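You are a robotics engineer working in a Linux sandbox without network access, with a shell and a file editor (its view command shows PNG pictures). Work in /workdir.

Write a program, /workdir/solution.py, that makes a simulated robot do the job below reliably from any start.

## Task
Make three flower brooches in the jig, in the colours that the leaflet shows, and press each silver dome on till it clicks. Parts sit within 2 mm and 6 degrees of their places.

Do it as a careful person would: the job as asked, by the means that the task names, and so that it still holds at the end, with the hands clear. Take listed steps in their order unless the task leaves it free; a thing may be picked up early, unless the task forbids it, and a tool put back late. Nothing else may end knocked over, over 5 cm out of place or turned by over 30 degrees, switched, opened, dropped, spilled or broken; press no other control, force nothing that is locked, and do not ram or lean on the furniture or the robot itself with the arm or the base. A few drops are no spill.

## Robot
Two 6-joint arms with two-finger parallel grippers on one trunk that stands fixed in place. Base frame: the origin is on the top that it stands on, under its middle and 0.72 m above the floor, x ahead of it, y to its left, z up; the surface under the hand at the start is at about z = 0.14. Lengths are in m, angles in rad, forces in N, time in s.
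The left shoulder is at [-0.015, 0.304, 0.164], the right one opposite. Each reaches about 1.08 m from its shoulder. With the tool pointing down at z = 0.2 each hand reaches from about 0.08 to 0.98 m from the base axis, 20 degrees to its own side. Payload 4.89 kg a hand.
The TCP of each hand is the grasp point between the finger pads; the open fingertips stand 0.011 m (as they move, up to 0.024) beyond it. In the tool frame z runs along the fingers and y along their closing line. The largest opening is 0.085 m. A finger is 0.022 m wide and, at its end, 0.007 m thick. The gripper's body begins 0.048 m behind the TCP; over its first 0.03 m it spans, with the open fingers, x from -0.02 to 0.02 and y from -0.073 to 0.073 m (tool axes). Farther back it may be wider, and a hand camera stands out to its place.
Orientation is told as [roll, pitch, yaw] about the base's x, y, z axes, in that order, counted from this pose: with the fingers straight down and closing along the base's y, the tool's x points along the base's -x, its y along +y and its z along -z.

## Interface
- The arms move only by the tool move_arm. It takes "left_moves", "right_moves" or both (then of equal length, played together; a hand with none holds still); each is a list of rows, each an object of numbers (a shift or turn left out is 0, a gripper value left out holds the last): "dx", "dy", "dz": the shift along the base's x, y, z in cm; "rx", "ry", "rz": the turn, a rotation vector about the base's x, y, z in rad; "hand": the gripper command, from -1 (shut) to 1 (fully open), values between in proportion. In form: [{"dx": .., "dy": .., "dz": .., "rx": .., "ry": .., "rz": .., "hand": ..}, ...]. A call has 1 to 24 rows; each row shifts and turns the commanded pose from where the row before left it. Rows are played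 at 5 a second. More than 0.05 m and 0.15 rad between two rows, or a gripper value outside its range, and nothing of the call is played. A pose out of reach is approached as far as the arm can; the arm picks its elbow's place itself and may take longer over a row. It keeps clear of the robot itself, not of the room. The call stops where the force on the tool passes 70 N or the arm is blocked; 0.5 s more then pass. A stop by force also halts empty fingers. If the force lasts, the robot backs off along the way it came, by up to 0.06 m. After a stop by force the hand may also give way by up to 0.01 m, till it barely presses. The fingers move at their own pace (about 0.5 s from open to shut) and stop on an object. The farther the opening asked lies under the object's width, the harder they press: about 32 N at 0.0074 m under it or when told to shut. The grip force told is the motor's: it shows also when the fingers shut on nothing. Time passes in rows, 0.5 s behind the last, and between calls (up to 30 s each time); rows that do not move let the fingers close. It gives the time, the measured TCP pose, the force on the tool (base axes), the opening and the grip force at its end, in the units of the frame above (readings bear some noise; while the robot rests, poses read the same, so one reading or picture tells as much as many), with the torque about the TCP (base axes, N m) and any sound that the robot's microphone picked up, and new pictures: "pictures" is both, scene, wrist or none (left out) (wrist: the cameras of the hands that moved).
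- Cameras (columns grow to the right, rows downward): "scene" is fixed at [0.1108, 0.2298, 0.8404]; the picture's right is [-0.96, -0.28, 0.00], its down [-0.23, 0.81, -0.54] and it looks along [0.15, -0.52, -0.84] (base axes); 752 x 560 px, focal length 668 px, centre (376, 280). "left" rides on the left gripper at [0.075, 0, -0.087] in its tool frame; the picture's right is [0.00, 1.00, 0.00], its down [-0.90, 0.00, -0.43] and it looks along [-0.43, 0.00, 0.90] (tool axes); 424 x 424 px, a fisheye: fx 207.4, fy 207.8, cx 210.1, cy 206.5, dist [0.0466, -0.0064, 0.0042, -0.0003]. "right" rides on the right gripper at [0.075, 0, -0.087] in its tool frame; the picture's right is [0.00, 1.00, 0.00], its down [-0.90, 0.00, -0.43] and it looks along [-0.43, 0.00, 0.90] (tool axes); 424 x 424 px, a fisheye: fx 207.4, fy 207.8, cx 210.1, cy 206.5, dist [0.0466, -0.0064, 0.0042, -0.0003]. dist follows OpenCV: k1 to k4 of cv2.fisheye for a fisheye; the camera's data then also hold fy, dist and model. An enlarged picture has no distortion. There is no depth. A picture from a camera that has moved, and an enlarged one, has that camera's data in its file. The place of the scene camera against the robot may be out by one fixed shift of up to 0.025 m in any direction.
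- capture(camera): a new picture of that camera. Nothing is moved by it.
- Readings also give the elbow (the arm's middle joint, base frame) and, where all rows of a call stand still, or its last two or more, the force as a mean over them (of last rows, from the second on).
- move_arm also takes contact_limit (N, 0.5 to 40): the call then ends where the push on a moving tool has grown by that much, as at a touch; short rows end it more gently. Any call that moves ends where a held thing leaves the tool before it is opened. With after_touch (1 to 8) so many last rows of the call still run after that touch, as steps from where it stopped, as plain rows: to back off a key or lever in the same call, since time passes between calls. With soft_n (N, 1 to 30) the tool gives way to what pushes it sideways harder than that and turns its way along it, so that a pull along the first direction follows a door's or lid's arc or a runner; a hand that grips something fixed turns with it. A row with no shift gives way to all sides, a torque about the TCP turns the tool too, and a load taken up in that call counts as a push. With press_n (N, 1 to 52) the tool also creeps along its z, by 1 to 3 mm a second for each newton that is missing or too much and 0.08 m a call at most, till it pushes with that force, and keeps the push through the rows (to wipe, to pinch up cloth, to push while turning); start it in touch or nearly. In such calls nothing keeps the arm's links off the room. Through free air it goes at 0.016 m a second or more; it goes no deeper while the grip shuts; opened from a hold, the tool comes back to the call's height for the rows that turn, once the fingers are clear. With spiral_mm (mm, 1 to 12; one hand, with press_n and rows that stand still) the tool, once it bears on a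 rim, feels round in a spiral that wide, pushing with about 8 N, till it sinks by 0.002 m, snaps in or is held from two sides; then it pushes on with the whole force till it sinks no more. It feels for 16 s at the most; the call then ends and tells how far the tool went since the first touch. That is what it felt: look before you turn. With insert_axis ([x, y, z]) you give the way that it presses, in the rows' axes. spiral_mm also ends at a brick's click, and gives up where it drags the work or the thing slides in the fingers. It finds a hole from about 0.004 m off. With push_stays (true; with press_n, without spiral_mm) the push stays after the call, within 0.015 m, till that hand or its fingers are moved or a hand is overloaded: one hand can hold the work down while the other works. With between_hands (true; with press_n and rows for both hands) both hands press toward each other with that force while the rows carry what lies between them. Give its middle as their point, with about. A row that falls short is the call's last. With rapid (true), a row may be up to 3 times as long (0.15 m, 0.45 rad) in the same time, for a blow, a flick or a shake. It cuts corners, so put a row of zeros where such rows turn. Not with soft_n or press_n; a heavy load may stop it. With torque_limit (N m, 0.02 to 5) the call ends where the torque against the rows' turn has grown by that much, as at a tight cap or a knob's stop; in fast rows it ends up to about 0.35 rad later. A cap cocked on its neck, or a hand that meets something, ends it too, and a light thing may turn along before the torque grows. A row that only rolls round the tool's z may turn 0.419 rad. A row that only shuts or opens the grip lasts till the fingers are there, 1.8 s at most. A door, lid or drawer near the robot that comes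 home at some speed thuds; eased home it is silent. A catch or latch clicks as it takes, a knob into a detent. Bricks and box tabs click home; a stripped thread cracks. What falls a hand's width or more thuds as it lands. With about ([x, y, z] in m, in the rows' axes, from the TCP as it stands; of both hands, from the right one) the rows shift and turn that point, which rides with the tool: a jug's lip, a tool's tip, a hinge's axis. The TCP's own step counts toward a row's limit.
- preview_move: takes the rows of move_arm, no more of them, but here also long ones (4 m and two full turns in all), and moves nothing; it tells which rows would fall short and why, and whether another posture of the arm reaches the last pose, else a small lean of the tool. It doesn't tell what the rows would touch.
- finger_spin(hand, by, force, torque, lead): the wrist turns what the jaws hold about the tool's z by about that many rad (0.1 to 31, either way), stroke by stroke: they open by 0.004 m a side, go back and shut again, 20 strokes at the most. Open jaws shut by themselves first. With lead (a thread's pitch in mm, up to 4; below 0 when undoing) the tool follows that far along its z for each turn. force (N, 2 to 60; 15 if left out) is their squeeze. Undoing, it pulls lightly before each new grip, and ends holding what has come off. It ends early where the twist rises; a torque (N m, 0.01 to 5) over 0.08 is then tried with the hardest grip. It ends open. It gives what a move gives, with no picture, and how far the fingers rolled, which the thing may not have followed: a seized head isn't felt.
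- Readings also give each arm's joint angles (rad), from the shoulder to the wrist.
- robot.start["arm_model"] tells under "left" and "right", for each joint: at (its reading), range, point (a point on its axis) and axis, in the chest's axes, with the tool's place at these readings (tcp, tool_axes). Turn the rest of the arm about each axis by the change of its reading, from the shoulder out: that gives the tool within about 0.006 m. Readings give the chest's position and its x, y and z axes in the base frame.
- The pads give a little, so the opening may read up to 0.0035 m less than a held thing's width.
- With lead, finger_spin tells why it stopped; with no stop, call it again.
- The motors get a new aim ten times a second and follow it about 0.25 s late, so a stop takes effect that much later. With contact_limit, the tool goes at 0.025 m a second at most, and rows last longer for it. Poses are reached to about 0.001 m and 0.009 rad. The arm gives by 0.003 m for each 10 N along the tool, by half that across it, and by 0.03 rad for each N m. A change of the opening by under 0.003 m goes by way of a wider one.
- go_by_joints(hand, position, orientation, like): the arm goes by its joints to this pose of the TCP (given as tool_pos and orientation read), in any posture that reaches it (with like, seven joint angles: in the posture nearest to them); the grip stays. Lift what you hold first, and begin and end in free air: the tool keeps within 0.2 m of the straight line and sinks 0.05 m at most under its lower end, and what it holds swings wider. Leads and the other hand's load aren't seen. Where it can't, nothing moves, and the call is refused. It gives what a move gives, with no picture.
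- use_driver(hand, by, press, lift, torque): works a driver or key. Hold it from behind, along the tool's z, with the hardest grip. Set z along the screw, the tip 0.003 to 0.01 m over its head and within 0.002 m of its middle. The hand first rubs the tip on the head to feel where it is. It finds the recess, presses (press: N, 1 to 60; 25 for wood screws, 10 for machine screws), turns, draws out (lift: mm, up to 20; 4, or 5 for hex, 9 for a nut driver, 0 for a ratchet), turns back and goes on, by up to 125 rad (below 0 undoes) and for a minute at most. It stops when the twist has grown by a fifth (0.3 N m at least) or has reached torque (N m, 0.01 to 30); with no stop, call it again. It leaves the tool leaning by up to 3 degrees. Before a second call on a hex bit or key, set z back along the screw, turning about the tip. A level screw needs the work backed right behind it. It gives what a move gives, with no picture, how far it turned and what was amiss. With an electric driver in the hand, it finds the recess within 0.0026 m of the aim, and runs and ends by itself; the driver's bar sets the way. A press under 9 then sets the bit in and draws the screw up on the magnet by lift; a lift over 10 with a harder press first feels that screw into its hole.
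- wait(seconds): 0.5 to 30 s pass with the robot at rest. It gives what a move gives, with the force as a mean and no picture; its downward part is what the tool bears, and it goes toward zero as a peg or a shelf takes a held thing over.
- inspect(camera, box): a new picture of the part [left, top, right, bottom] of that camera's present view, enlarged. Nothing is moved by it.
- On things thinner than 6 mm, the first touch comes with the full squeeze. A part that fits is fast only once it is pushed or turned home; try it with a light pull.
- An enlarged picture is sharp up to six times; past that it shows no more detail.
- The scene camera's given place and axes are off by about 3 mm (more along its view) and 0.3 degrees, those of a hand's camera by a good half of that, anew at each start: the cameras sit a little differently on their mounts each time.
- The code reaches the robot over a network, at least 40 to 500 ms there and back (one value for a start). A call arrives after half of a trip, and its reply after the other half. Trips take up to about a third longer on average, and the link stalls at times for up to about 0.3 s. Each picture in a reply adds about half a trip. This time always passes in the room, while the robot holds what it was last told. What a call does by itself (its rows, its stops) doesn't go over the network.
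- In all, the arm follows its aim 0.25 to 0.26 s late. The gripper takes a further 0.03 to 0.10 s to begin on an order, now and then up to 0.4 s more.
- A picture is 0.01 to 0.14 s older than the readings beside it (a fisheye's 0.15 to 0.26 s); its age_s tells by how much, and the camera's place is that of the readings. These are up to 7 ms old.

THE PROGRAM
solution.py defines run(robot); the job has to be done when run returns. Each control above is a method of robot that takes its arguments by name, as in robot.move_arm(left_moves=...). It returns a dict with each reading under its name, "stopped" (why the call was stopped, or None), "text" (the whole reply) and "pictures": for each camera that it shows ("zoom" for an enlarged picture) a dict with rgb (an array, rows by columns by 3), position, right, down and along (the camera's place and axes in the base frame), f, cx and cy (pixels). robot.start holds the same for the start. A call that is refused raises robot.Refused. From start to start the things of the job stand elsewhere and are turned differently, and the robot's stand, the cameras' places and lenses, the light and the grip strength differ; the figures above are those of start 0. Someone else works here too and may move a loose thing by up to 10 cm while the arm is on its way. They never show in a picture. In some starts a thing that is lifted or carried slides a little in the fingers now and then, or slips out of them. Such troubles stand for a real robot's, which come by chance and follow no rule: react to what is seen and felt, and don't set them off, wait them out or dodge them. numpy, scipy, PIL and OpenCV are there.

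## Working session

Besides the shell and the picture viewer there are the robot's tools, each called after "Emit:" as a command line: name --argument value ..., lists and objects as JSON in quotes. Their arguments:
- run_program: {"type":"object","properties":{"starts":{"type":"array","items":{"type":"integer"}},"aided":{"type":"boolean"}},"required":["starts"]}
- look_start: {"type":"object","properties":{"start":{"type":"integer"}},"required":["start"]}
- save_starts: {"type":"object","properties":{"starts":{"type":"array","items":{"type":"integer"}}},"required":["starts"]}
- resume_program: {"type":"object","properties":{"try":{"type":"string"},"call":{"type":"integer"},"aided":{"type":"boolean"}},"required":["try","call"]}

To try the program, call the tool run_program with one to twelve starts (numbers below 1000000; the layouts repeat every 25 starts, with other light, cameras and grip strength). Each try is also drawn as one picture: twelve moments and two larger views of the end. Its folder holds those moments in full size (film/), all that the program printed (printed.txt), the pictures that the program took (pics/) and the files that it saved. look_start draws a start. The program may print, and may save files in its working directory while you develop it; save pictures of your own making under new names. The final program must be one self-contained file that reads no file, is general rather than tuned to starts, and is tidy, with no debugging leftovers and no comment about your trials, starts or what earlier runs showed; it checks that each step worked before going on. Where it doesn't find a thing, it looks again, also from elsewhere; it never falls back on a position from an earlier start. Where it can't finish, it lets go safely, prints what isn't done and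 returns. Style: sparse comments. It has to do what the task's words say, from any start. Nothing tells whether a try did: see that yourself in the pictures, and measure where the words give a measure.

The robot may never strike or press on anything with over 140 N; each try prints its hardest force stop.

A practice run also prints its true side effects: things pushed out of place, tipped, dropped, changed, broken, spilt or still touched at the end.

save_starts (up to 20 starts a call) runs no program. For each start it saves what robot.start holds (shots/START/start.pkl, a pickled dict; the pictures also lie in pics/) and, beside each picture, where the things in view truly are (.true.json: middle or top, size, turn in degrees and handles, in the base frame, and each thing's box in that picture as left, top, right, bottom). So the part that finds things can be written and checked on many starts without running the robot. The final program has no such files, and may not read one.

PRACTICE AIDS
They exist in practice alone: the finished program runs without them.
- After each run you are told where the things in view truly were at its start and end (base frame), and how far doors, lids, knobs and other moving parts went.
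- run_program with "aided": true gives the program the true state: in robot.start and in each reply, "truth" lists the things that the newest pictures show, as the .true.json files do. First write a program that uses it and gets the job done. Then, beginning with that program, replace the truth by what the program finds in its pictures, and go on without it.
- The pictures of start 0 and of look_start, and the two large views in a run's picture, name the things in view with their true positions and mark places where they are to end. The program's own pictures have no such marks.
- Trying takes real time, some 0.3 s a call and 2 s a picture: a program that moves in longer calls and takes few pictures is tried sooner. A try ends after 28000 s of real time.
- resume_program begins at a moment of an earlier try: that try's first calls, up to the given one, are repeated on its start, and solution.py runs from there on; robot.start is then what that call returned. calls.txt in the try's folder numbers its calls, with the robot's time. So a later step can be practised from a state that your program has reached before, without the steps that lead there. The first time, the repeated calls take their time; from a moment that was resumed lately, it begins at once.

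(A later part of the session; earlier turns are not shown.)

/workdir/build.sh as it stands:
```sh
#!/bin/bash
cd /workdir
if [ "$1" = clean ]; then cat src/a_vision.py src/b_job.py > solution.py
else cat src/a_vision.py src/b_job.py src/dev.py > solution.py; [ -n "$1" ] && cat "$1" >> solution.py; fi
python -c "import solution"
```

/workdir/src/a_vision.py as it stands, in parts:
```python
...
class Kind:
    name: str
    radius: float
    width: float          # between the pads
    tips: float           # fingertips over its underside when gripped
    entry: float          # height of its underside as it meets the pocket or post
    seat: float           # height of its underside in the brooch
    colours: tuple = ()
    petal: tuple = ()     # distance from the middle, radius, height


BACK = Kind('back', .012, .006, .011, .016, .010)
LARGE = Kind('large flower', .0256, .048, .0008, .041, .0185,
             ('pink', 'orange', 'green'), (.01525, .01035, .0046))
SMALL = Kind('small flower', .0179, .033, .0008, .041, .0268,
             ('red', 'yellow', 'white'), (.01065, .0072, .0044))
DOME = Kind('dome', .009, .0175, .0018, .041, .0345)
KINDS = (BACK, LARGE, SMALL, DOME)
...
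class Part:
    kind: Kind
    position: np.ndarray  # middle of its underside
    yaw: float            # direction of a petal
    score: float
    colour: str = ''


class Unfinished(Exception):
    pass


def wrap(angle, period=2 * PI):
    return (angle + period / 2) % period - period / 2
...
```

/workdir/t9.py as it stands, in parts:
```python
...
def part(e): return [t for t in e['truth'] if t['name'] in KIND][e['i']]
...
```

```bash
cd /workdir && cat src/b_job.py
```

```text
DOWN = np.diag([-1., 1., -1.])
UPRIGHT_REACH = .268      # nearer to its base than this, the arm has to lean the hand
CARRY = .055              # clears the posts and domes in the jig
CELL = .002
MAP = lattice(.6, CELL) + [.3, -.25, 0]
TILES = ((.43, -.25), (.43, .02), (.2, 0), (.2, -.27), (.2, -.55), (.43, -.52))
MORE_TILES = ((.3, -.4), (.32, -.65), (.5, -.4), (.5, -.12), (.32, .1), (.08, -.1), (.3, -.14))


class Lost(Exception):
    """The part is no longer between the fingers."""


def frame(yaw, pitch=0., roll=0.):
    return Rotation.from_euler('xyz', [roll, pitch, yaw]).as_matrix() @ DOWN


def tip_length(opening):
    """How far the fingertips stand beyond the TCP; they swing on arcs."""
    return math.sqrt(.05715 ** 2 - (opening / 2 - .006) ** 2) - .033


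def cell_of(points):
    index = np.round((np.asarray(points)[..., :2] - MAP[0, 0, :2]) / CELL).astype(int)
    return tuple(np.moveaxis(np.clip(index, 0, len(MAP) - 1), -1, 0))


@dataclass
class Grasp:
    position: np.ndarray
    yaw: float
    pitch: float
    width: float

    def raised(self, height):
        """A leaning hand rises outward, where it has room."""
        return self.position + height * (UP + .85 * math.tan(self.pitch) * heading(self.yaw))


@dataclass
class Hold:
    part: Part
    grasp: Grasp
    offset: np.ndarray    # of the part, in the tool's frame
    turn: float           # of the part against the tool
    width: float


def grasp_on(part, yaw, pitch=0., inset=0.):
    """An upright hand takes a flower along a petal, a leaning one across the two widest petals."""
    kind, ahead, side = part.kind, heading(yaw), heading(yaw + PI / 2)
    centre, width = part.position + kind.tips * UP + inset * ahead, kind.width
    if kind.petal:
        petals = np.array([kind.petal[0] * heading(part.yaw + i * FIFTH) for i in range(5)])
        left, right = petals[np.argmax(petals @ side)], petals[np.argmin(petals @ side)]
        width = (left - right) @ side + 2 * kind.petal[1]
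        centre = centre + ((left + right) / 2 if pitch else side * ((left + right) @ side) / 2)
    lowest_corner = [-.011 if pitch else 0, 0, tip_length(width)]
    return Grasp(centre - frame(yaw, pitch) @ lowest_corner, yaw, pitch, width)


class Arm:
    def __init__(self, robot):
        self.robot, self.reply = robot, robot.start
        chest = np.array(robot.start['chest axes']).T
        first_joint = robot.start['chest position'] + chest @ robot.start['arm_model']['right']['point'][0]
        self.base = first_joint * [1, 1, 0]
        self.lens = robot.start['pictures']['right']
        self.mount = self.axes.T @ (self.lens['position'] - self.position)
        self.mount_axes = self.axes.T @ np.array([self.lens[name] for name in ('right', 'down', 'along')]).T
        self.fix = np.zeros(6)
        self.hold = None
        self.clicked = False

    @property
    def position(self):
        return np.array(self.reply['right_tool_pos'])

    @property
    def yaw(self):
        return self.reply['right_orientation'][2]

    @property
    def pitch(self):
        return self.reply['right_orientation'][1]

    @property
    def axes(self):
        return frame(*self.reply['right_orientation'][::-1])

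    @property
    def opening(self):
        return self.reply['right_grip_width']

    @property
    def load(self):
        """Where the underside of the held part is."""
        return self.position + self.axes @ self.hold.offset

    def bearing(self, point):
        return math.atan2(point[1] - self.base[1], point[0] - self.base[0])

    def play(self, **arguments):
        """Play rows and tell whether they were stopped short."""
        self.reply = self.robot.move_arm(**arguments)
        self.clicked |= 'snap' in self.reply['text']
        if self.hold and self.opening < self.hold.width - .003:
            self.hold = None
            raise Lost
        return self.reply['stopped']

    def park_left(self):
        shift = 100 * (np.array([.4, .45, .32]) - self.reply['left_tool_pos'])
        count = math.ceil(np.linalg.norm(shift) / 4)
        self.play(left_moves=[dict(zip(('dx', 'dy', 'dz'), (shift / count).tolist()))] * count)

    def rows(self, poses):
        rows, (position, axes) = [], (self.position, self.axes)
        for next_position, next_axes in poses:
            change = [*(100 * (next_position - position)), *Rotation.from_matrix(next_axes @ axes.T).as_rotvec()]
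            rows.append(dict(zip(('dx', 'dy', 'dz', 'rx', 'ry', 'rz'), map(float, change))))
            position, axes = next_position, next_axes
        return rows

    def path(self, goal, yaw, pitch, step):
        """A straight line, bent round the arm's base and turning within the wrist's range."""
        ends = [[*point, self.bearing(point) + wrap(turn - self.bearing(point) + .4) - .4, lean,
                 min(apart(point, self.base), .3)]
                for point, turn, lean in ((self.position, self.yaw, self.pitch), (goal, yaw, pitch))]
        way = np.linspace(*ends, 100)
        outward = (way[:, :3] - self.base) * [1, 1, 0]
        way[:, :3] += outward * np.maximum(way[:, 5] / np.linalg.norm(outward, axis=1) - 1, 0)[:, None]
        change = np.diff(way, axis=0)
        effort = np.maximum(np.linalg.norm(change[:, :3], axis=1) / step, np.hypot(*change[:, 3:5].T) / .125)
        effort = np.append(0, np.cumsum(effort + 1e-9))
        marks = np.linspace(0, effort[-1], math.ceil(effort[-1]) + 1)[1:]
        way = np.column_stack([np.interp(marks, effort, column) for column in way.T])
        return [(row[:3], frame(*row[3:5])) for row in way]

    def go(self, goal, yaw=None, pitch=0., step=.04, **limits):
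        """Move the TCP; False if it met something on the way."""
        yaw = self.yaw if yaw is None else yaw
        for _ in range(8):
            rows = self.rows(self.path(np.array(goal, float), yaw, pitch, step))
            stopped = self.play(right_moves=rows[:24], **limits)
            if stopped and 'left the tool' not in stopped:
                return False
            if not stopped and len(rows) <= 24:
                break
        return True

    def settle(self, goal, yaw, pitch=0., within=.0005, **limits):
        for _ in range(5):
            if apart(goal, self.position) < within and abs(goal[2] - self.position[2]) < .0007:
                break
            if not self.go(goal, yaw, pitch, **limits):
                return False
        return True

    def shift(self, height, step=.02, **limits):
        """Move straight up or down; False if it met something."""
        count = max(1, math.ceil(abs(height) / step))
        return not any(self.play(right_moves=[dict(dz=100 * height / count)] * min(24, count - i), **limits)
                       for i in range(0, count, 24))

    def rise(self, height):
        if self.position[2] < height - .005:
            here = Grasp(self.position, self.yaw, self.pitch if self.pitch > .1 else 0., 0.)
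            self.go(here.raised(height - self.position[2]), here.yaw, here.pitch, step=.02)

    def grip(self, opening):
        self.play(right_moves=[dict(hand=float(np.clip(opening / .0425 - 1, -1, 1)))])

    def let_go(self, gap=.008):
        self.hold = None
        self.grip(self.opening + gap)

    def reaches(self, grasp):
        poses = [(grasp.raised(height), frame(grasp.yaw, grasp.pitch)) for height in (.06, .04, .02, .01, 0)]
        way = self.path(poses[0][0], grasp.yaw, grasp.pitch, .2)
        rows = self.rows(way[-2::-3][::-1] + poses)
        return 'fall short' not in self.robot.preview_move(right_moves=rows)['text']

    def look_at(self, points):
        """An enlarged picture of the part of the fisheye's view that holds these points."""
        local = (points - self.position - self.axes @ self.mount) @ self.axes @ self.mount_axes
        off_axis = np.hypot(local[:, 0], local[:, 1]) + 1e-9
        angle = np.arctan2(off_axis, local[:, 2])
        radius = angle * np.polyval([*self.lens['dist'][::-1], 1], angle ** 2)
        pixels = self.lens['f'] * local[:, :2] * (radius / off_axis)[:, None] + [self.lens['cx'], self.lens['cy']]
        size = np.array(self.lens['rgb'].shape[1::-1])
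        low = np.clip(pixels.min(0), 0, size - 24)
        high = np.clip(pixels.max(0), low + 24, size)
        reply = self.robot.inspect(camera='right', box=[int(v) for v in (*low, *high)])
        return View(reply['pictures']['zoom'], self.fix)

    def look(self, centre, radius):
        return self.look_at(arc(radius, 0, count=16)[:, :3] + centre)


class Bench:
    """What the hand camera has shown of the table, the jig and the loose parts."""

    def __init__(self, arm):
        self.arm = arm
        self.parts = []
        self.table = np.zeros(MAP.shape[:2], bool)
        self.blue = np.zeros(MAP.shape[:2], bool)
        self.jig, self.jig_yaw = None, 0.

    def pocket(self, index):
        return self.jig + turned(POCKETS[index], self.jig_yaw)

    def from_jig(self, points):
        local = turned(points - self.jig, -self.jig_yaw)[..., :2]
        return np.linalg.norm(np.maximum(np.abs(local) - JIG_HALF, 0), axis=-1)

    def survey(self, tiles, height=.27):
        for x, y in tiles:
            self.scan(np.array([x, y, 0]), height)

    def scan(self, centre, height):
        """Look down on a patch of the table and enlarge whatever might be a part."""
        arm = self.arm
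        arm.rise(.14)
        stand = centre + [.075, 0, height]
        stand += heading(arm.bearing(stand)) * max(0, (.19 if height > .25 else .25) - apart(stand, arm.base))
        arm.go(stand, 0.)
        half = .5 * (height + .09)
        view = arm.look(centre, half)
        plain = self.map_table(view)
        for guess in candidates(view, centre, half + .02):
            if self.jig is not None and self.from_jig(guess) < .002:
                guess = guess + (view.eye - guess) * JIG_TOP / view.eye[2]
                if min(apart(guess, self.pocket(i)) for i in range(3)) < .012:
                    continue
            elif plain[cell_of(guess + arc(.036, 0)[:, :3])].mean() < .3:
                continue
            if all(apart(guess, part.position) > part.kind.radius + .004 for part in self.parts):
                self.identify(guess, half / 3)

    def map_table(self, view):
        """Add the wide plain areas that join up with the known table."""
        colours = view.sample(tint(cv2.GaussianBlur(view.rgb, (0, 0), 1.3)), MAP)
        steepness = np.sqrt(sum((g * g).sum(2) for g in gradients(colours)))
        plain = (steepness < .044) & view.covers(MAP)
        labels, count = ndimage.label(ndimage.binary_erosion(plain, iterations=2))
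        shared = np.bincount(labels[self.table if self.table.any() else plain], minlength=count + 1)
        shared[0] = 0
        joined = shared > (400 if self.table.any() else shared.max() - 1)
        self.table |= ndimage.binary_dilation(joined[labels], iterations=2)
        top = tint(view.sample(view.rgb, MAP + JIG_TOP * UP))
        self.blue |= (top[..., 2] < -.25) & (top[..., 1] < 0) & view.covers(MAP + JIG_TOP * UP)
        return plain

    def identify(self, guess, radius):
        view = self.arm.look(guess + .008 * UP, radius)
        part = max((fit_part(view, kind, guess, .006) for kind in KINDS), key=lambda p: p.score)
        if part.score > .5:
            self.parts.append(part)
            self.table |= apart(MAP, part.position) < part.kind.radius + .012

    def forget(self, part):
        self.parts = [other for other in self.parts if other is not part]

    def find_jig(self):
        """Find the jig as a blue oblong, and use it to calibrate the hand camera."""
        arm = self.arm
        blue = ndimage.binary_opening(self.blue, iterations=2).astype(np.uint8)
        boxes = [cv2.minAreaRect(c) for c in cv2.findContours(blue, cv2.RETR_EXTERNAL, cv2.CHAIN_APPROX_NONE)[0]]
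        boxes = [(math.dist(np.sort(box[1]) * CELL, 2 * JIG_HALF), box) for box in boxes]
        for misfit, ((column, row), sides, angle) in sorted(boxes)[:3]:
            centre = MAP[round(row), round(column)]
            if misfit > .08 or centre[0] > .5:
                continue
            yaw = -math.radians(angle) + (PI / 2 if sides[0] < sides[1] else 0)
            arm.go(centre + [.04, 0, .15], 0.)
            views = [arm.look(centre + JIG_TOP * UP, .125)]
            position, yaw, score = fit_jig(views[0], centre, yaw + np.add.outer([0, PI], np.arange(-5, 6) * .015).ravel(), .016)
            if score < .45:
                continue
            for turn, height in ((1.3, .1), (2.4, .12), (-1.3, .1), (0, .075)):
                arm.go(position + .04 * heading(turn) + height * UP, turn)
                views.append(arm.look(position + JIG_TOP * UP, .115))
            fix, position, yaw, score = calibrate(views, position, yaw)
            if score > .55:
                arm.fix, self.jig, self.jig_yaw = fix, position, yaw
                self.table |= (self.from_jig(MAP) < .014) | (apart(MAP, arm.base) < .11)
                self.parts = [part for part in self.parts if self.from_jig(part.position) > 0]
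                return True
        return False

    def room(self, points, ignore=None):
        """Distance from points to the nearest low thing, and to the nearest unknown one (may be tall)."""
        tall = (self.open_space[cell_of(points)])
        low = [apart(points, part.position) - part.kind.radius for part in self.parts if part is not ignore]
        return np.min(low + [tall, self.from_jig(points)], 0), tall

    def measure_space(self):
        table = ndimage.binary_closing(self.table, iterations=2)
        self.open_space = CELL * (ndimage.distance_transform_edt(table) - ndimage.distance_transform_edt(~table))

    def crowding(self, grasp, part):
        """A cost for how near the fingers and the hand come to other things."""
        axes, reach = frame(grasp.yaw, grasp.pitch), grasp.width / 2 + .02
        fingers = [(x, s * reach, tip_length(grasp.width)) for x in (-.011, 0, .011) for s in (-1, 1)]
        hand = [(0, s * y, z) for y, z in ((.07, -.06), (.045, -.12)) for s in (-1, 1)] + [(.095, 0, -.087)]
        low, _ = self.room(grasp.position + np.array(fingers) @ axes.T, part)
        _, tall = self.room(grasp.position + np.array(hand) @ axes.T, part)
        return 150 * max(0, .01 - low.min()) * (part.position[2] == 0) + 40 * max(0, .012 - tall.min())

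    def grasps(self, part):
        """Ways to take a part, best first: upright where the arm reaches, else leaning in."""
        self.measure_space()
        distance, bearing = apart(part.position, self.arm.base), self.arm.bearing(part.position)
        options = []
        for pitch in np.radians([0, 15, 25, 35, 45, 52]):
            yaws = bearing + np.radians(np.arange(-90, 91, 15))
            if part.kind.petal:
                yaws = part.yaw + (0 if pitch else PI / 2) + np.arange(10) * FIFTH / 2
            insets = (-.003, .004, .01) if pitch and part.kind is BACK else (0.,)
            for yaw in yaws:
                swing = wrap(yaw - bearing - (.3 if pitch else 0))
                wrist = abs(distance + .245 * math.sin(pitch) * np.exp(1j * swing))
                if wrist < UPRIGHT_REACH or abs(swing) > (.7 if pitch else 1.7):
                    continue
                for inset in insets:
                    grasp = grasp_on(part, yaw, pitch, inset)
                    cost = 3 * pitch + .3 * abs(swing) + 40 * (inset - insets[0]) + self.crowding(grasp, part)
                    options.append((cost, yaw, pitch, inset))
        return [option[1:] for option in sorted(options)]

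    def free_spots(self, near):
        """Bare places where an upright hand can take a part, nearest first."""
        self.measure_space()
        spots = MAP[::5, ::5].reshape(-1, 3)
        low, tall = self.room(spots)
        cost = apart(spots, near) + 10 * np.maximum(.07 - low, 0) + 4 * np.maximum(.12 - tall, 0)
        usable = (low > .04) & (np.abs(apart(spots, self.arm.base) - .39) < .1)
        return spots[usable][np.argsort(cost[usable])]


class Job:
    def __init__(self, robot):
        self.arm = Arm(robot)
        self.bench = Bench(self.arm)
        self.design = None
        self.layers = [0, 0, 0]

    def prepare(self):
        self.arm.park_left()
        self.arm.rise(.28)
        self.bench.survey(TILES)
        if not self.bench.find_jig():
            self.bench.survey(MORE_TILES)
            if not self.bench.find_jig():
                raise Unfinished('the jig was not found')
        self.design = self.read_leaflet()

    def read_leaflet(self):
        arm = self.arm
        for ahead, aside in ((.42, -.05), (.44, -.16), (.42, .08), (.38, -.3), (.38, .22)):
            arm.go([ahead, self.bench.jig[1] + aside, .2], 0., -.75)
            wide = arm.look(arm.position + [.16, 0, -.14], .2)
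            for corners in panels(wide):
                middle = corners.mean(0)
                around = middle + .7 * np.ptp(corners, axis=0).max() * arc(1, 0)[:, :2]
                close = arm.look_at(wide.eye + .3 * wide.rays(around))
                for score, flowers in (read_panel(close, c) for c in panels(close)):
                    if score > .6 and len({part.colour for pair in flowers for part in pair.values()}) == 6:
                        return flowers
        raise Unfinished('the leaflet could not be read')

    def wanted(self, kind, index):
        """Colour and yaw that the leaflet shows for a flower."""
        shown = self.design[index].get(kind)
        return (shown.colour, shown.yaw + self.bench.jig_yaw) if shown else ('', 0.)

    def locate(self, kind, index):
        colour = self.wanted(kind, index)[0]
        for tile in (*TILES, *MORE_TILES, None):
            known = [part for part in self.bench.parts if part.kind is kind and part.colour == colour]
            if known:
                return min(known, key=lambda part: apart(part.position, self.bench.pocket(index)))
            if tile:
                self.bench.survey([tile])
        raise Unfinished(f'no {colour} {kind.name} was found'.replace('  ', ' '))

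    def search_round(self, place):
        self.arm.grip(.06)
        self.bench.scan(place * [1, 1, 0], .2)

    def pick_up(self, part):
        """Take a part after a close look; False if it has to be tried again."""
        arm, bench = self.arm, self.bench
        way = next((way for way in bench.grasps(part)[:30] if arm.reaches(grasp_on(part, *way))), None)
        if way is None:
            bench.forget(part)
            return False
        grasp = grasp_on(part, *way)
        arm.grip(grasp.width + .016)
        arm.go(grasp.raised(.06), grasp.yaw, grasp.pitch)
        seen = fit_part(arm.look(part.position, .045), part.kind, part.position, .012)
        if seen.score < .48:
            bench.forget(part)
            self.search_round(part.position)
            return False
        turn = wrap(seen.yaw - part.yaw, FIFTH)
        changed = apart(seen.position, part.position) > .007 or abs(turn) > .1 or seen.colour != part.colour
        part.position, part.yaw, part.colour = seen.position, seen.yaw, seen.colour
        if changed:
            return False
        grasp = grasp_on(part, way[0] + turn, *way[1:])
        if not self.seize(part, grasp):
            arm.go(grasp.raised(.06), grasp.yaw, grasp.pitch, step=.02)
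            return False
        bench.forget(part)
        arm.go(grasp.raised(CARRY - part.position[2]), grasp.yaw, grasp.pitch, step=.02)
        return True

    def seize(self, part, grasp):
        """Lower the open fingers round a part, shut them and see how it lies between them."""
        arm, pose = self.arm, (grasp.yaw, grasp.pitch)
        arm.go(grasp.raised(.03), *pose)
        if not arm.go(grasp.raised(.003), *pose, step=.004, contact_limit=6):
            return False
        arm.settle(grasp.position, *pose, within=.0009, contact_limit=6)
        arm.grip(grasp.width - .009)
        if abs(arm.opening - grasp.width) > .003:
            arm.grip(grasp.width + .016)
            return False
        seen = fit_part(arm.look(part.position + .008 * UP, part.kind.radius + .016), part.kind, part.position, .003)
        if seen.score < .5:
            seen = part
        offset = arm.axes.T @ (seen.position - arm.position)
        if not part.kind.petal:
            offset[1] = 0
        arm.hold = Hold(part, grasp, offset, seen.yaw - arm.yaw, arm.opening)
        return True

    def set_down(self):
        """Put the held part on a bare place, where an upright hand can take it."""
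        arm, hold = self.arm, self.arm.hold
        spot = self.bench.free_spots(arm.load)[0]
        yaw, pitch = arm.bearing(spot) + (.3 if hold.grasp.pitch else 0), hold.grasp.pitch
        goal = spot - frame(yaw, pitch) @ hold.offset
        arm.go(goal + CARRY * UP, yaw, pitch, step=.03)
        arm.go(goal + .012 * UP, yaw, pitch, step=.006, contact_limit=4)
        arm.shift(goal[2] - .003 - arm.position[2], step=.0015, contact_limit=3)
        hold.part.position, hold.part.yaw = arm.load * [1, 1, 0], arm.yaw + hold.turn
        self.bench.parts.append(hold.part)
        arm.let_go(.012)
        arm.rise(goal[2] + .06)

    def sight_jig(self, view):
        position, yaw, score = fit_jig(view, self.bench.jig, [self.bench.jig_yaw], .003)
        return position - self.bench.jig if score > .4 else np.zeros(3)

    def track(self, view):
        """Allow for a part that has slid down in the fingers."""
        arm, hold = self.arm, self.arm.hold
        seen = fit_part(view, hold.part.kind, arm.load - .001 * UP, .005, np.array([arm.axes[:, 1], UP]))
        if seen.score > (.28 if hold.part.kind is BACK else .42):
            hold.offset, hold.turn = arm.axes.T @ (seen.position - arm.position), seen.yaw - arm.yaw

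    def fit(self, index):
        """Lower the held part into its pocket or onto its post; False if it would not go."""
        arm, hold, kind = self.arm, self.arm.hold, self.arm.hold.part.kind
        target, square = self.bench.pocket(index), wrap(self.bench.jig_yaw, PI)

        def pose(height):
            yaw = square + (wrap(self.wanted(kind, index)[1] - hold.turn - square, FIFTH) if kind.petal else 0)
            return target + height * UP - frame(yaw) @ hold.offset, yaw

        arm.go(*pose(CARRY), step=.03)
        arm.go(*pose(kind.entry + .009))
        view = arm.look(arm.load - .012 * heading(arm.yaw), .05)
        target = target + self.sight_jig(view)
        self.track(view)
        arm.settle(*pose(kind.entry + .003), contact_limit=4)
        arm.clicked = False
        if not arm.shift(kind.entry - .004 - arm.load[2], step=.0015, contact_limit=4):
            if arm.load[2] > kind.entry - .003:
                arm.play(right_moves=[{}] * 2, press_n=6, spiral_mm=3)
        arm.shift(kind.seat - .004 - arm.load[2], step=.0015, contact_limit=15 if kind is DOME else 4)
        if kind is DOME and not arm.clicked:
            arm.shift(-.005, step=.001, contact_limit=15)
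        if arm.load[2] > kind.seat + .0025 or (kind is DOME and not arm.clicked):
            arm.rise(pose(CARRY)[0][2])
            return False
        arm.shift(kind.seat - arm.load[2] + .0003)
        arm.let_go()
        return True

    def examine(self, index):
        """Look at a pocket from above; the view and the pocket's middle in it."""
        arm, pocket, square = self.arm, self.bench.pocket(index), wrap(self.bench.jig_yaw, PI)
        arm.rise(.09)
        arm.go(pocket + .03 * heading(square) + .1 * UP, square)
        view = arm.look(pocket + .025 * UP, .045)
        return view, pocket + self.sight_jig(view)

    def straighten(self, part, error):
        arm = self.arm
        yaw = wrap(part.yaw + PI / 2 - error / 2, FIFTH / 2) + error / 2
        grasp = grasp_on(part, yaw)
        arm.grip(grasp.width + .012)
        arm.go(grasp.raised(.04), yaw)
        if self.seize(part, grasp):
            arm.go(part.position - frame(yaw - error) @ arm.hold.offset, yaw - error)
            arm.let_go()

    def sits(self, kind, index):
        """Check a part in its brooch, turning a flower that is askew."""
        colour, yaw = self.wanted(kind, index)
        for _ in range(3):
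            view, pocket = self.examine(index)
            part = fit_part(view, kind, pocket + kind.seat * UP, .004)
            if part.score < .45 or apart(part.position, pocket) > .0025 or part.colour != colour:
                return False
            error = wrap(part.yaw - yaw, FIFTH)
            if abs(error) < math.radians(3.5):
                return True
            self.straighten(part, error)
        return False

    def add(self, kind, index):
        arm = self.arm
        for _ in range(14):
            try:
                if not self.pick_up(self.locate(kind, index)):
                    continue
                if arm.hold.grasp.pitch or not self.fit(index):
                    self.set_down()
                    continue
            except Lost:
                place = arm.position
                arm.let_go(.02)
                if apart(place, self.bench.pocket(index)) > .03 or not self.sits(kind, index):
                    self.search_round(place)
                    continue
            if self.sits(kind, index):
                return
            self.search_round(self.bench.pocket(index))
        raise Unfinished(f'its {kind.name} could not be fitted')

    def assemble(self):
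        for layer, kind in enumerate(KINDS):
            for index in range(3):
                if self.layers[index] == layer:
                    try:
                        self.add(kind, index)
                        self.layers[index] += 1
                    except Unfinished as reason:
                        print(f'Brooch {index + 1} is not done: {reason}.')
        for index in range(3):
            for kind in KINDS[1:self.layers[index]]:
                if not self.sits(kind, index):
                    print(f'Brooch {index + 1} is not done: its {kind.name} does not sit right.')

    def withdraw(self):
        if self.arm.hold:
            self.set_down()
        self.arm.rise(.22)


def run(robot):
    job = Job(robot)
    try:
        job.prepare()
        job.assemble()
    except (Unfinished, Lost, robot.Refused) as reason:
        print(f'The brooches are not done: {reason}.')
    job.withdraw()
```

```bash
cd /workdir && cat src/dev.py src/only_prep.py data.py mont.py truth.py t11.py
```

```text
# ---------------- development shim ----------------
import builtins, pickle, time, traceback, sys
_LOG=[]; _J=[None]
def log(*a):
    t=_J[0].arm.reply.get('t',0) if _J[0] else 0
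    with open('out.txt','a') as f: builtins.print('%6.1f c%d'%(t,_Proxy.n),*a,file=f)
def mm(x): return np.round(np.asarray(x,float)*1000,1).tolist()
class _Proxy:
    n=0; pics=0
    def __init__(s,r): s._r=r; s.start=r.start; s.Refused=r.Refused
    def __getattr__(s,name):
        def f(**k):
            r=getattr(s._r,name)(**k); _Proxy.n+=1
            if name=='inspect':
                a=_J[0].arm; _Proxy.pics+=1; fr=sys._getframe(2); fr=fr.f_back if fr.f_code.co_name=='look' else fr
                r['pictures']['zoom']['id']=_Proxy.pics-1
                _LOG.append(dict(n=_Proxy.n,tag=fr.f_code.co_name,pos=a.position,ori=a.reply['right_orientation'],w=a.opening,fix=a.fix.copy(),fits=[],truth=r.get('truth')))
            elif name=='preview_move':
                if 'fall short' in r['text']: log('    preview',r['text'][:100].replace('\n',' '))
            else:
                ex=[l[:260] for l in r['text'].split('\n') if not l.startswith(('left','right_','right joints','chest','t:','head','The '))]
                ex=[l for l in ex if 'changed by as much' not in l]
                if r['stopped'] or 'heard' in r['text'] or 'out of reach' in r['text'] or 'spiral_mm' in k: log('    !',sys._getframe(2).f_code.co_name,mm(r['right_tool_pos']),r['right_ft_force'],r['right_grip_width'],ex)
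            return r
        return f
_fit=fit_part
def fit_part(view,kind,guess,reach,axes=LEVEL):
    p=_fit(view,kind,guess,reach,axes); who=sys._getframe(1).f_code.co_name; i=view.picture.get('id')
    if i is not None:
        _LOG[i]['fits'].append((kind.name,np.array(guess),p.position.copy(),p.yaw,p.score,p.colour))
        if who!='<genexpr>': log('  fit',who,'#%d'%i,kind.name,p.colour,'s%.2f'%p.score,'at',mm(p.position),'d',mm(p.position-guess),'yaw %.1f'%math.degrees(wrap(p.yaw+PI/2,FIFTH)) if kind.petal else '')
    return p
def _trace(cls,name,show=lambda s,*a:'',after=lambda s,r:r):
    f=getattr(cls,name)
    def g(s,*a,**k):
        log('>',name,show(s,*a))
        try: r=f(s,*a,**k)
        except Lost: log('<',name,'LOST',mm(_J[0].arm.position)); raise
        t=after(s,r)
        if t is not None: log('<',name,t)
        pickle.dump(_LOG,open('log.pkl','wb'))
        return r
    setattr(cls,name,g)
_id=Bench.identify
def _identify(s,guess,*a):
    n=len(s.parts); r=_id(s,guess,*a); F=_LOG[-1]['fits']
    log('  id #%d'%(len(_LOG)-1),mm(guess[:2]),[round(f[4],2) for f in F],'->',*([s.parts[-1].kind.name,s.parts[-1].colour] if len(s.parts)>n else [])); return r
Bench.identify=_identify
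_sj=Job.sight_jig
def _sight(s,v):
    r=_sj(s,v); log('  jig',mm(r[:2]),'s%.2f'%fit_jig(v,s.bench.jig,[s.bench.jig_yaw],.003)[2]); return r
Job.sight_jig=_sight
_trace(Bench,'scan',lambda s,c,h:(mm(c[:2]),h))
_trace(Bench,'find_jig',after=lambda s,r:(r,mm(s.jig) if r else '',round(s.jig_yaw,4),mm(s.arm.fix),sorted((p.kind.name[0]+p.colour[:1]) for p in s.parts)))
_trace(Job,'read_leaflet',after=lambda s,r:[(p.colour,round(math.degrees(wrap(p.yaw+PI/2,FIFTH)),1),round(p.score,2)) for d in r for p in d.values()])
_trace(Job,'add',lambda s,k,i:'===== %s %d'%(k.name,i))
_trace(Job,'pick_up',lambda s,p:(p.kind.name,p.colour,mm(p.position),'d%.3f'%apart(p.position,s.arm.base)),lambda s,r:None if r else 'FAIL')
_trace(Job,'seize',lambda s,p,g:(round(math.degrees(g.yaw)),round(math.degrees(g.pitch)),mm(g.position),'crowd %.2f'%s.bench.crowding(g,p)),lambda s,r:(r,mm(s.arm.position),s.arm.opening,mm(s.arm.hold.offset) if r else ''))
_trace(Job,'set_down'); _trace(Job,'straighten',lambda s,p,e:math.degrees(e))
_trace(Job,'fit',after=lambda s,r:None if r else 'FAIL'); _trace(Job,'sits',after=lambda s,r:None if r else 'FAIL')
_lg=Arm.let_go
def _let(s,*a):
    if s.hold: log('  let go at',mm(s.load),s.reply['right_ft_force'])
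    _lg(s,*a)
Arm.let_go=_let
_init=Job.__init__
def _i(s,r): _init(s,r); _J[0]=s
Job.__init__=_i
_run=run
def run(robot):
    t0=time.process_time()
    try: _run(_Proxy(robot))
    except Exception: log(traceback.format_exc()); print(traceback.format_exc()[-700:])
    pickle.dump(_LOG,open('log.pkl','wb')); b=_J[0].bench
    cv2.imwrite('map.png',np.dstack([b.blue,b.table,0*b.table]).astype(np.uint8)*200)
    print('calls',_Proxy.n,'pics',_Proxy.pics,'cpu',round(time.process_time()-t0),'layers',_J[0].layers)

Job.assemble=lambda s:None
import pickle,glob
from geo import load
def runs(pat): return sorted(d for p in pat.split() for d in glob.glob(f'/workdir/runs/{p}*'))
def shots(pat,tags=None):
  for d in runs(pat):
    fs=sorted(glob.glob(d+'/pics/*_zoom.png'),key=lambda f:int(f.split('/')[-1].split('_')[0]))
    for k,(e,f) in enumerate(zip(pickle.load(open(d+'/log.pkl','rb')),fs)):
        if tags is None or e['tag'] in tags:
            e['pic']=load(f[:-4]); e['run']=d.split('/')[-1]; e['k']=k; yield e
import sys,cv2,numpy as np
def mont(ims,cols,out,labels=None,size=None):
    ims=[cv2.imread(i) if isinstance(i,str) else i.copy() for i in ims]
    if size: ims=[cv2.resize(i,(size,int(size*i.shape[0]/i.shape[1])),interpolation=cv2.INTER_AREA if size<i.shape[1] else cv2.INTER_CUBIC) for i in ims]
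    H=max(i.shape[0] for i in ims);W=max(i.shape[1] for i in ims)
    rows=(len(ims)+cols-1)//cols
    M=np.zeros((rows*H,cols*W,3),np.uint8)
    for k,i in enumerate(ims):
        if i.ndim==2: i=cv2.cvtColor(i,cv2.COLOR_GRAY2BGR)
        if labels: cv2.putText(i,str(labels[k]),(3,14),0,.45,(0,255,255),1)
        M[k//cols*H:k//cols*H+i.shape[0],k%cols*W:k%cols*W+i.shape[1]]=i
    cv2.imwrite(out,M)
if __name__=='__main__':
    f=sys.argv[3:]
    mont(f,int(sys.argv[2]),sys.argv[1],[x.split('/')[-1][:-4] for x in f])
import json
def things(s):
    th={}
    for c in ['scene','left','right']:
        for t in json.load(open(f'/workdir/shots/{s%25}/pics/000_{c}.true.json'))['things']:
            th[(t['name'],tuple(t['centre']))]=t
    return list(th.values())
KIND={'brooch back':'back','large flower button':'large','small flower button':'small','centre dome':'dome'}
def parts(s): return [(KIND[t['name']],t['centre'],t['yaw']) for t in things(s) if t['name'] in KIND]
import sys; sys.path.insert(0,'src')
from a_vision import *
from data import *
from truth import parts
from mont import mont
import re
N={'back':0,'large':1,'small':2,'dome':3}
T=[];F=[]
for e in shots(sys.argv[1],['identify']):
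    s=int(e['run'].split('start')[1]); g=e['fits'][0][1]; sc=[f[4] for f in e['fits']]
    near=[p for p in parts(s) if apart(p[1],g)<.012]
    if near: k=N[near[0][0]]; T.append((sc[k],k,sc,e))
    else: F.append((max(sc),int(np.argmax(sc)),sc,e))
for k in range(4):
    print(k,'true',np.sort([t[0] for t in T if t[1]==k]).round(2)[:12],'false',np.sort([t[2][k] for t in F])[::-1][:8].round(2))
sel=sorted(T,key=lambda t:t[0])[:10]+sorted(F,key=lambda t:-t[0])[:10]
ims=[];lab=[]
for s,k,sc,e in sel:
    im=e['pic']['rgb'][106:318,106:318,::-1]; ims.append(np.clip(im*(110/np.median(im)),0,255).astype(np.uint8)); lab.append('%s %d k%d %.2f'%(e['run'][9:],e['k'],k,s))
mont(ims,5,'v/a.png',lab,size=300)
```

```bash
cd /workdir && python - <<'E'
import re
p='src/a_vision.py'; s=open(p).read()
s=s.replace("""    seat: float           # height of its underside in the brooch
""","""    seat: float           # height of its underside in the brooch
    proof: float          # least edge score that counts as seeing it
""")
s=s.replace(".011, .016, .010)",".011, .016, .010, .47)").replace(".041, .0185,\n",".041, .0185, .58,\n").replace(".041, .0268,\n",".041, .0268, .61,\n").replace(".041, .0345)",".041, .0345, .44)")
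s=s.replace("""    colour: str = ''


class Unf""","""    colour: str = ''

    @property
    def seen(self):
        return self.score > self.kind.proof


class Unf""")
open(p,'w').write(s)
p='src/b_job.py'; s=open(p).read()
s=s.replace("        if part.score > .5:\n","        if part.seen:\n").replace("if seen.score < .48:","if not seen.seen:")
s=s.replace("""        self.jig, self.jig_yaw = None, 0.
""","""        self.open_space = None
        self.jig, self.jig_yaw = None, 0.
""")
open(p,'w').write(s)
E
./build.sh
```

```text
(no output)
```

Emit:
run_program --starts '[0,1,2,3]'

```text
start 0: the program ran to its end; ended at 574 s after 482 calls; force stops 0; side effects: none; picture: runs/012_start0/film.png
truly, at the start (base frame, m): brooch back middle [0.251, -0.404, 0.016], turned -13.0 degrees; large flower button middle [0.275, 0.038, 0.004], turned 17.0 degrees; small flower button middle [0.429, -0.444, 0.004], turned 180.0 degrees; brooch back middle [0.199, -0.392, 0.016], turned -103.0 degrees; large flower button middle [0.152, -0.24, 0.004], turned -30.0 degrees; small flower button middle [0.48, -0.223, 0.004], turned -108.0 degrees; brooch back middle [0.407, -0.367, 0.016], turned 84.0 degrees; large flower button middle [0.305, -0.061, 0.004], turned -118.0 degrees; small flower button middle [0.225, -0.297, 0.004], turned 33.0 degrees; centre dome middle [0.192, -0.113, 0.006], turned 20.0 degrees; centre dome middle [0.4, -0.094, 0.006], turned -44.0 degrees; centre dome middle [0.309, -0.519, 0.006], turned -148.0 degrees; thumb nut middle [0.41, 0.1, 0.008], turned 180.0 degrees; press spindle middle [0.425, 0.195, 0.044], turned 180.0 degrees; thumb nut middle [0.335, 0.1, 0.008], turned 180.0 degrees; spindle block middle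 [0.425, 0.195, 0.02], turned -90.0 degrees
truly, at the end (base frame, m): brooch back middle [0.333, -0.18, 0.026], turned -11.0 degrees; large flower button middle [0.333, -0.181, 0.023], turned -89.0 degrees; small flower button middle [0.333, -0.18, 0.031], turned -161.0 degrees; brooch back middle [0.334, -0.255, 0.026], turned -111.0 degrees; large flower button middle [0.334, -0.256, 0.023], turned -89.0 degrees; small flower button middle [0.334, -0.255, 0.031], turned -92.0 degrees; brooch back middle [0.335, -0.33, 0.026], turned 79.0 degrees; large flower button middle [0.334, -0.33, 0.023], turned -164.0 degrees; small flower button middle [0.336, -0.331, 0.031], turned -17.0 degrees; centre dome middle [0.333, -0.18, 0.041], turned -44.0 degrees; centre dome middle [0.334, -0.255, 0.041], turned -87.0 degrees; centre dome middle [0.335, -0.33, 0.041], turned -153.0 degrees; brooch jig middle [0.327, -0.255, 0.008], turned -90.0 degrees; brooch leaflet middle [0.628, -0.274, 0.133], turned -90.0 degrees; press bridge middle [0.42, 0.525, 0.01], turned -90.0 degrees; ram plate middle [0.335, 0.525, 0.006], turned -90.0 degrees
truly, parts that move: top chest drawer slides from 0 (shut) to 313 (open) mm: 0 at the start, 0 to 0 on the way, 0 at the end
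calls 482 pics 124 cpu 20 layers [4, 4, 4]

start 1: the program ran to its end; ended at 643 s after 514 calls; force stops 14, the hardest at 70 N; side effects: none; picture: runs/012_start1/film.png
truly, at the start (base frame, m): brooch back middle [0.395, -0.241, 0.016], turned -79.0 degrees; large flower button middle [0.376, 0.081, 0.004], turned -106.0 degrees; small flower button middle [0.205, -0.227, 0.004], turned 167.0 degrees; brooch back middle [0.123, -0.163, 0.016], turned -164.0 degrees; large flower button middle [0.285, -0.027, 0.004], turned 168.0 degrees; small flower button middle [0.463, -0.175, 0.004], turned -23.0 degrees; brooch back middle [0.225, -0.302, 0.016], turned 118.0 degrees; large flower button middle [0.148, -0.313, 0.004], turned -86.0 degrees; small flower button middle [0.464, -0.417, 0.004], turned -134.0 degrees; centre dome middle [0.341, -0.055, 0.006], turned -14.0 degrees; centre dome middle [0.219, -0.104, 0.006], turned 164.0 degrees; centre dome middle [0.27, -0.495, 0.006], turned -34.0 degrees; brooch leaflet middle [0.619, -0.131, 0.133], turned -90.0 degrees; thumb nut middle [0.41, 0.15, 0.008], turned 180.0 degrees; press spindle middle [0.425, 0.245, 0.044], turned 180.0 degrees; thumb nut middle [0.335, 0.15, 0.008], turned 180.0 degrees
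truly, at the end (base frame, m): brooch back middle [0.335, -0.205, 0.026], turned -102.0 degrees; large flower button middle [0.333, -0.13, 0.023], turned -162.0 degrees; small flower button middle [0.334, -0.129, 0.031], turned 127.0 degrees; brooch back middle [0.334, -0.13, 0.026], turned 126.0 degrees; large flower button middle [0.333, -0.205, 0.023], turned -163.0 degrees; small flower button middle [0.334, -0.206, 0.031], turned -91.0 degrees; brooch back middle [0.335, -0.28, 0.026], turned 81.0 degrees; large flower button middle [0.335, -0.281, 0.023], turned -90.0 degrees; small flower button middle [0.334, -0.28, 0.031], turned -161.0 degrees; centre dome middle [0.335, -0.205, 0.041], turned -69.0 degrees; centre dome middle [0.335, -0.28, 0.041], turned 104.0 degrees; centre dome middle [0.27, -0.495, 0.006], turned -34.0 degrees; brooch jig middle [0.327, -0.205, 0.008], turned -90.0 degrees; brooch leaflet middle [0.619, -0.131, 0.133], turned -90.0 degrees; press base middle [0.335, 0.375, 0.068], turned -90.0 degrees; press leaflet middle [0.619, 0.395, 0.133], turned -90.0 degrees
Brooch 3 is not done: its dome could not be fitted.
calls 514 pics 127 cpu 22 layers [4, 4, 3]

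start 2: the program ran to its end; ended at 878 s after 672 calls; force stops 0; side effects: none; picture: runs/012_start2/film.png
truly, at the start (base frame, m): brooch back middle [0.312, -0.144, 0.016], turned -31.0 degrees; large flower button middle [0.416, -0.221, 0.004], turned 19.0 degrees; small flower button middle [0.17, -0.387, 0.004], turned 4.0 degrees; brooch back middle [0.166, -0.136, 0.016], turned 177.0 degrees; large flower button middle [0.445, -0.107, 0.004], turned -178.0 degrees; small flower button middle [0.327, -0.555, 0.004], turned -176.0 degrees; brooch back middle [0.141, -0.184, 0.016], turned -36.0 degrees; large flower button middle [0.139, -0.311, 0.004], turned 70.0 degrees; small flower button middle [0.209, -0.577, 0.004], turned -176.0 degrees; centre dome middle [0.423, -0.353, 0.006], turned -156.0 degrees; centre dome middle [0.476, -0.19, 0.006], turned -73.0 degrees; centre dome middle [0.217, -0.49, 0.006], turned -13.0 degrees; press spindle middle [0.425, 0.095, 0.044], turned 180.0 degrees; thumb nut middle [0.41, 0.0, 0.008], turned 180.0 degrees; thumb nut middle [0.335, 0.0, 0.008], turned 180.0 degrees; spindle block middle [0.425, 0.095, 0.02], turned -90.0 degrees
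truly, at the end (base frame, m): brooch back middle [0.342, -0.433, 0.022], turned -98.0 degrees; large flower button middle [0.334, -0.281, 0.023], turned -18.0 degrees; small flower button middle [0.334, -0.281, 0.031], turned -18.0 degrees; brooch back middle [0.333, -0.281, 0.026], turned 104.0 degrees; large flower button middle [0.334, -0.355, 0.023], turned -162.0 degrees; small flower button middle [0.334, -0.355, 0.031], turned -162.0 degrees; brooch back middle [0.334, -0.355, 0.026], turned -102.0 degrees; large flower button middle [0.249, -0.187, 0.004], turned 68.0 degrees; small flower button middle [0.209, -0.577, 0.004], turned -176.0 degrees; centre dome middle [0.334, -0.355, 0.041], turned -167.0 degrees; centre dome middle [0.333, -0.281, 0.041], turned -87.0 degrees; centre dome middle [0.217, -0.49, 0.006], turned -13.0 degrees; brooch jig middle [0.327, -0.355, 0.008], turned -90.0 degrees; brooch leaflet middle [0.611, -0.32, 0.133], turned -92.0 degrees; press bridge middle [0.42, 0.425, 0.01], turned -90.0 degrees; ram plate middle [0.335, 0.425, 0.006], turned -90.0 degrees
Brooch 1 is not done: its large flower could not be fitted.
calls 672 pics 145 cpu 23 layers [1, 4, 4]

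start 3: the program ran to its end; ended at 594 s after 472 calls; force stops 0; side effects: none; picture: runs/012_start3/film.png
truly, at the start (base frame, m): brooch back middle [0.381, -0.185, 0.016], turned -38.0 degrees; large flower button middle [0.299, -0.071, 0.004], turned -19.0 degrees; small flower button middle [0.203, -0.427, 0.004], turned 68.0 degrees; brooch back middle [0.206, -0.042, 0.016], turned -100.0 degrees; large flower button middle [0.228, -0.248, 0.004], turned 92.0 degrees; small flower button middle [0.401, -0.437, 0.004], turned -147.0 degrees; brooch back middle [0.235, -0.351, 0.016], turned 51.0 degrees; large flower button middle [0.18, -0.165, 0.004], turned 110.0 degrees; small flower button middle [0.274, -0.504, 0.004], turned -77.0 degrees; centre dome middle [0.412, -0.287, 0.006], turned -36.0 degrees; centre dome middle [0.402, -0.091, 0.006], turned -35.0 degrees; centre dome middle [0.267, -0.419, 0.006], turned 67.0 degrees; press spindle middle [0.425, 0.095, 0.044], turned -180.0 degrees; thumb nut middle [0.41, 0.0, 0.008], turned -180.0 degrees; thumb nut middle [0.335, 0.0, 0.008], turned -180.0 degrees; spindle block middle [0.425, 0.095, 0.02], turned -90.0 degrees
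truly, at the end (base frame, m): brooch back middle [0.334, -0.43, 0.026], turned -76.0 degrees; large flower button middle [0.334, -0.281, 0.023], turned -87.0 degrees; small flower button middle [0.334, -0.279, 0.031], turned 56.0 degrees; brooch back middle [0.333, -0.28, 0.026], turned 178.0 degrees; large flower button middle [0.336, -0.354, 0.023], turned 54.0 degrees; small flower button middle [0.334, -0.355, 0.031], turned -164.0 degrees; brooch back middle [0.335, -0.355, 0.026], turned 31.0 degrees; large flower button middle [0.334, -0.429, 0.023], turned 53.0 degrees; small flower button middle [0.334, -0.43, 0.031], turned -20.0 degrees; centre dome middle [0.335, -0.355, 0.041], turned -57.0 degrees; centre dome middle [0.333, -0.28, 0.041], turned -75.0 degrees; centre dome middle [0.334, -0.43, 0.041], turned 73.0 degrees; brooch jig middle [0.327, -0.355, 0.008], turned -90.0 degrees; brooch leaflet middle [0.612, -0.33, 0.133], turned -85.0 degrees; press bridge middle [0.42, 0.425, 0.01], turned -90.0 degrees; ram plate middle [0.335, 0.425, 0.006], turned -90.0 degrees
calls 472 pics 131 cpu 21 layers [4, 4, 4]
```

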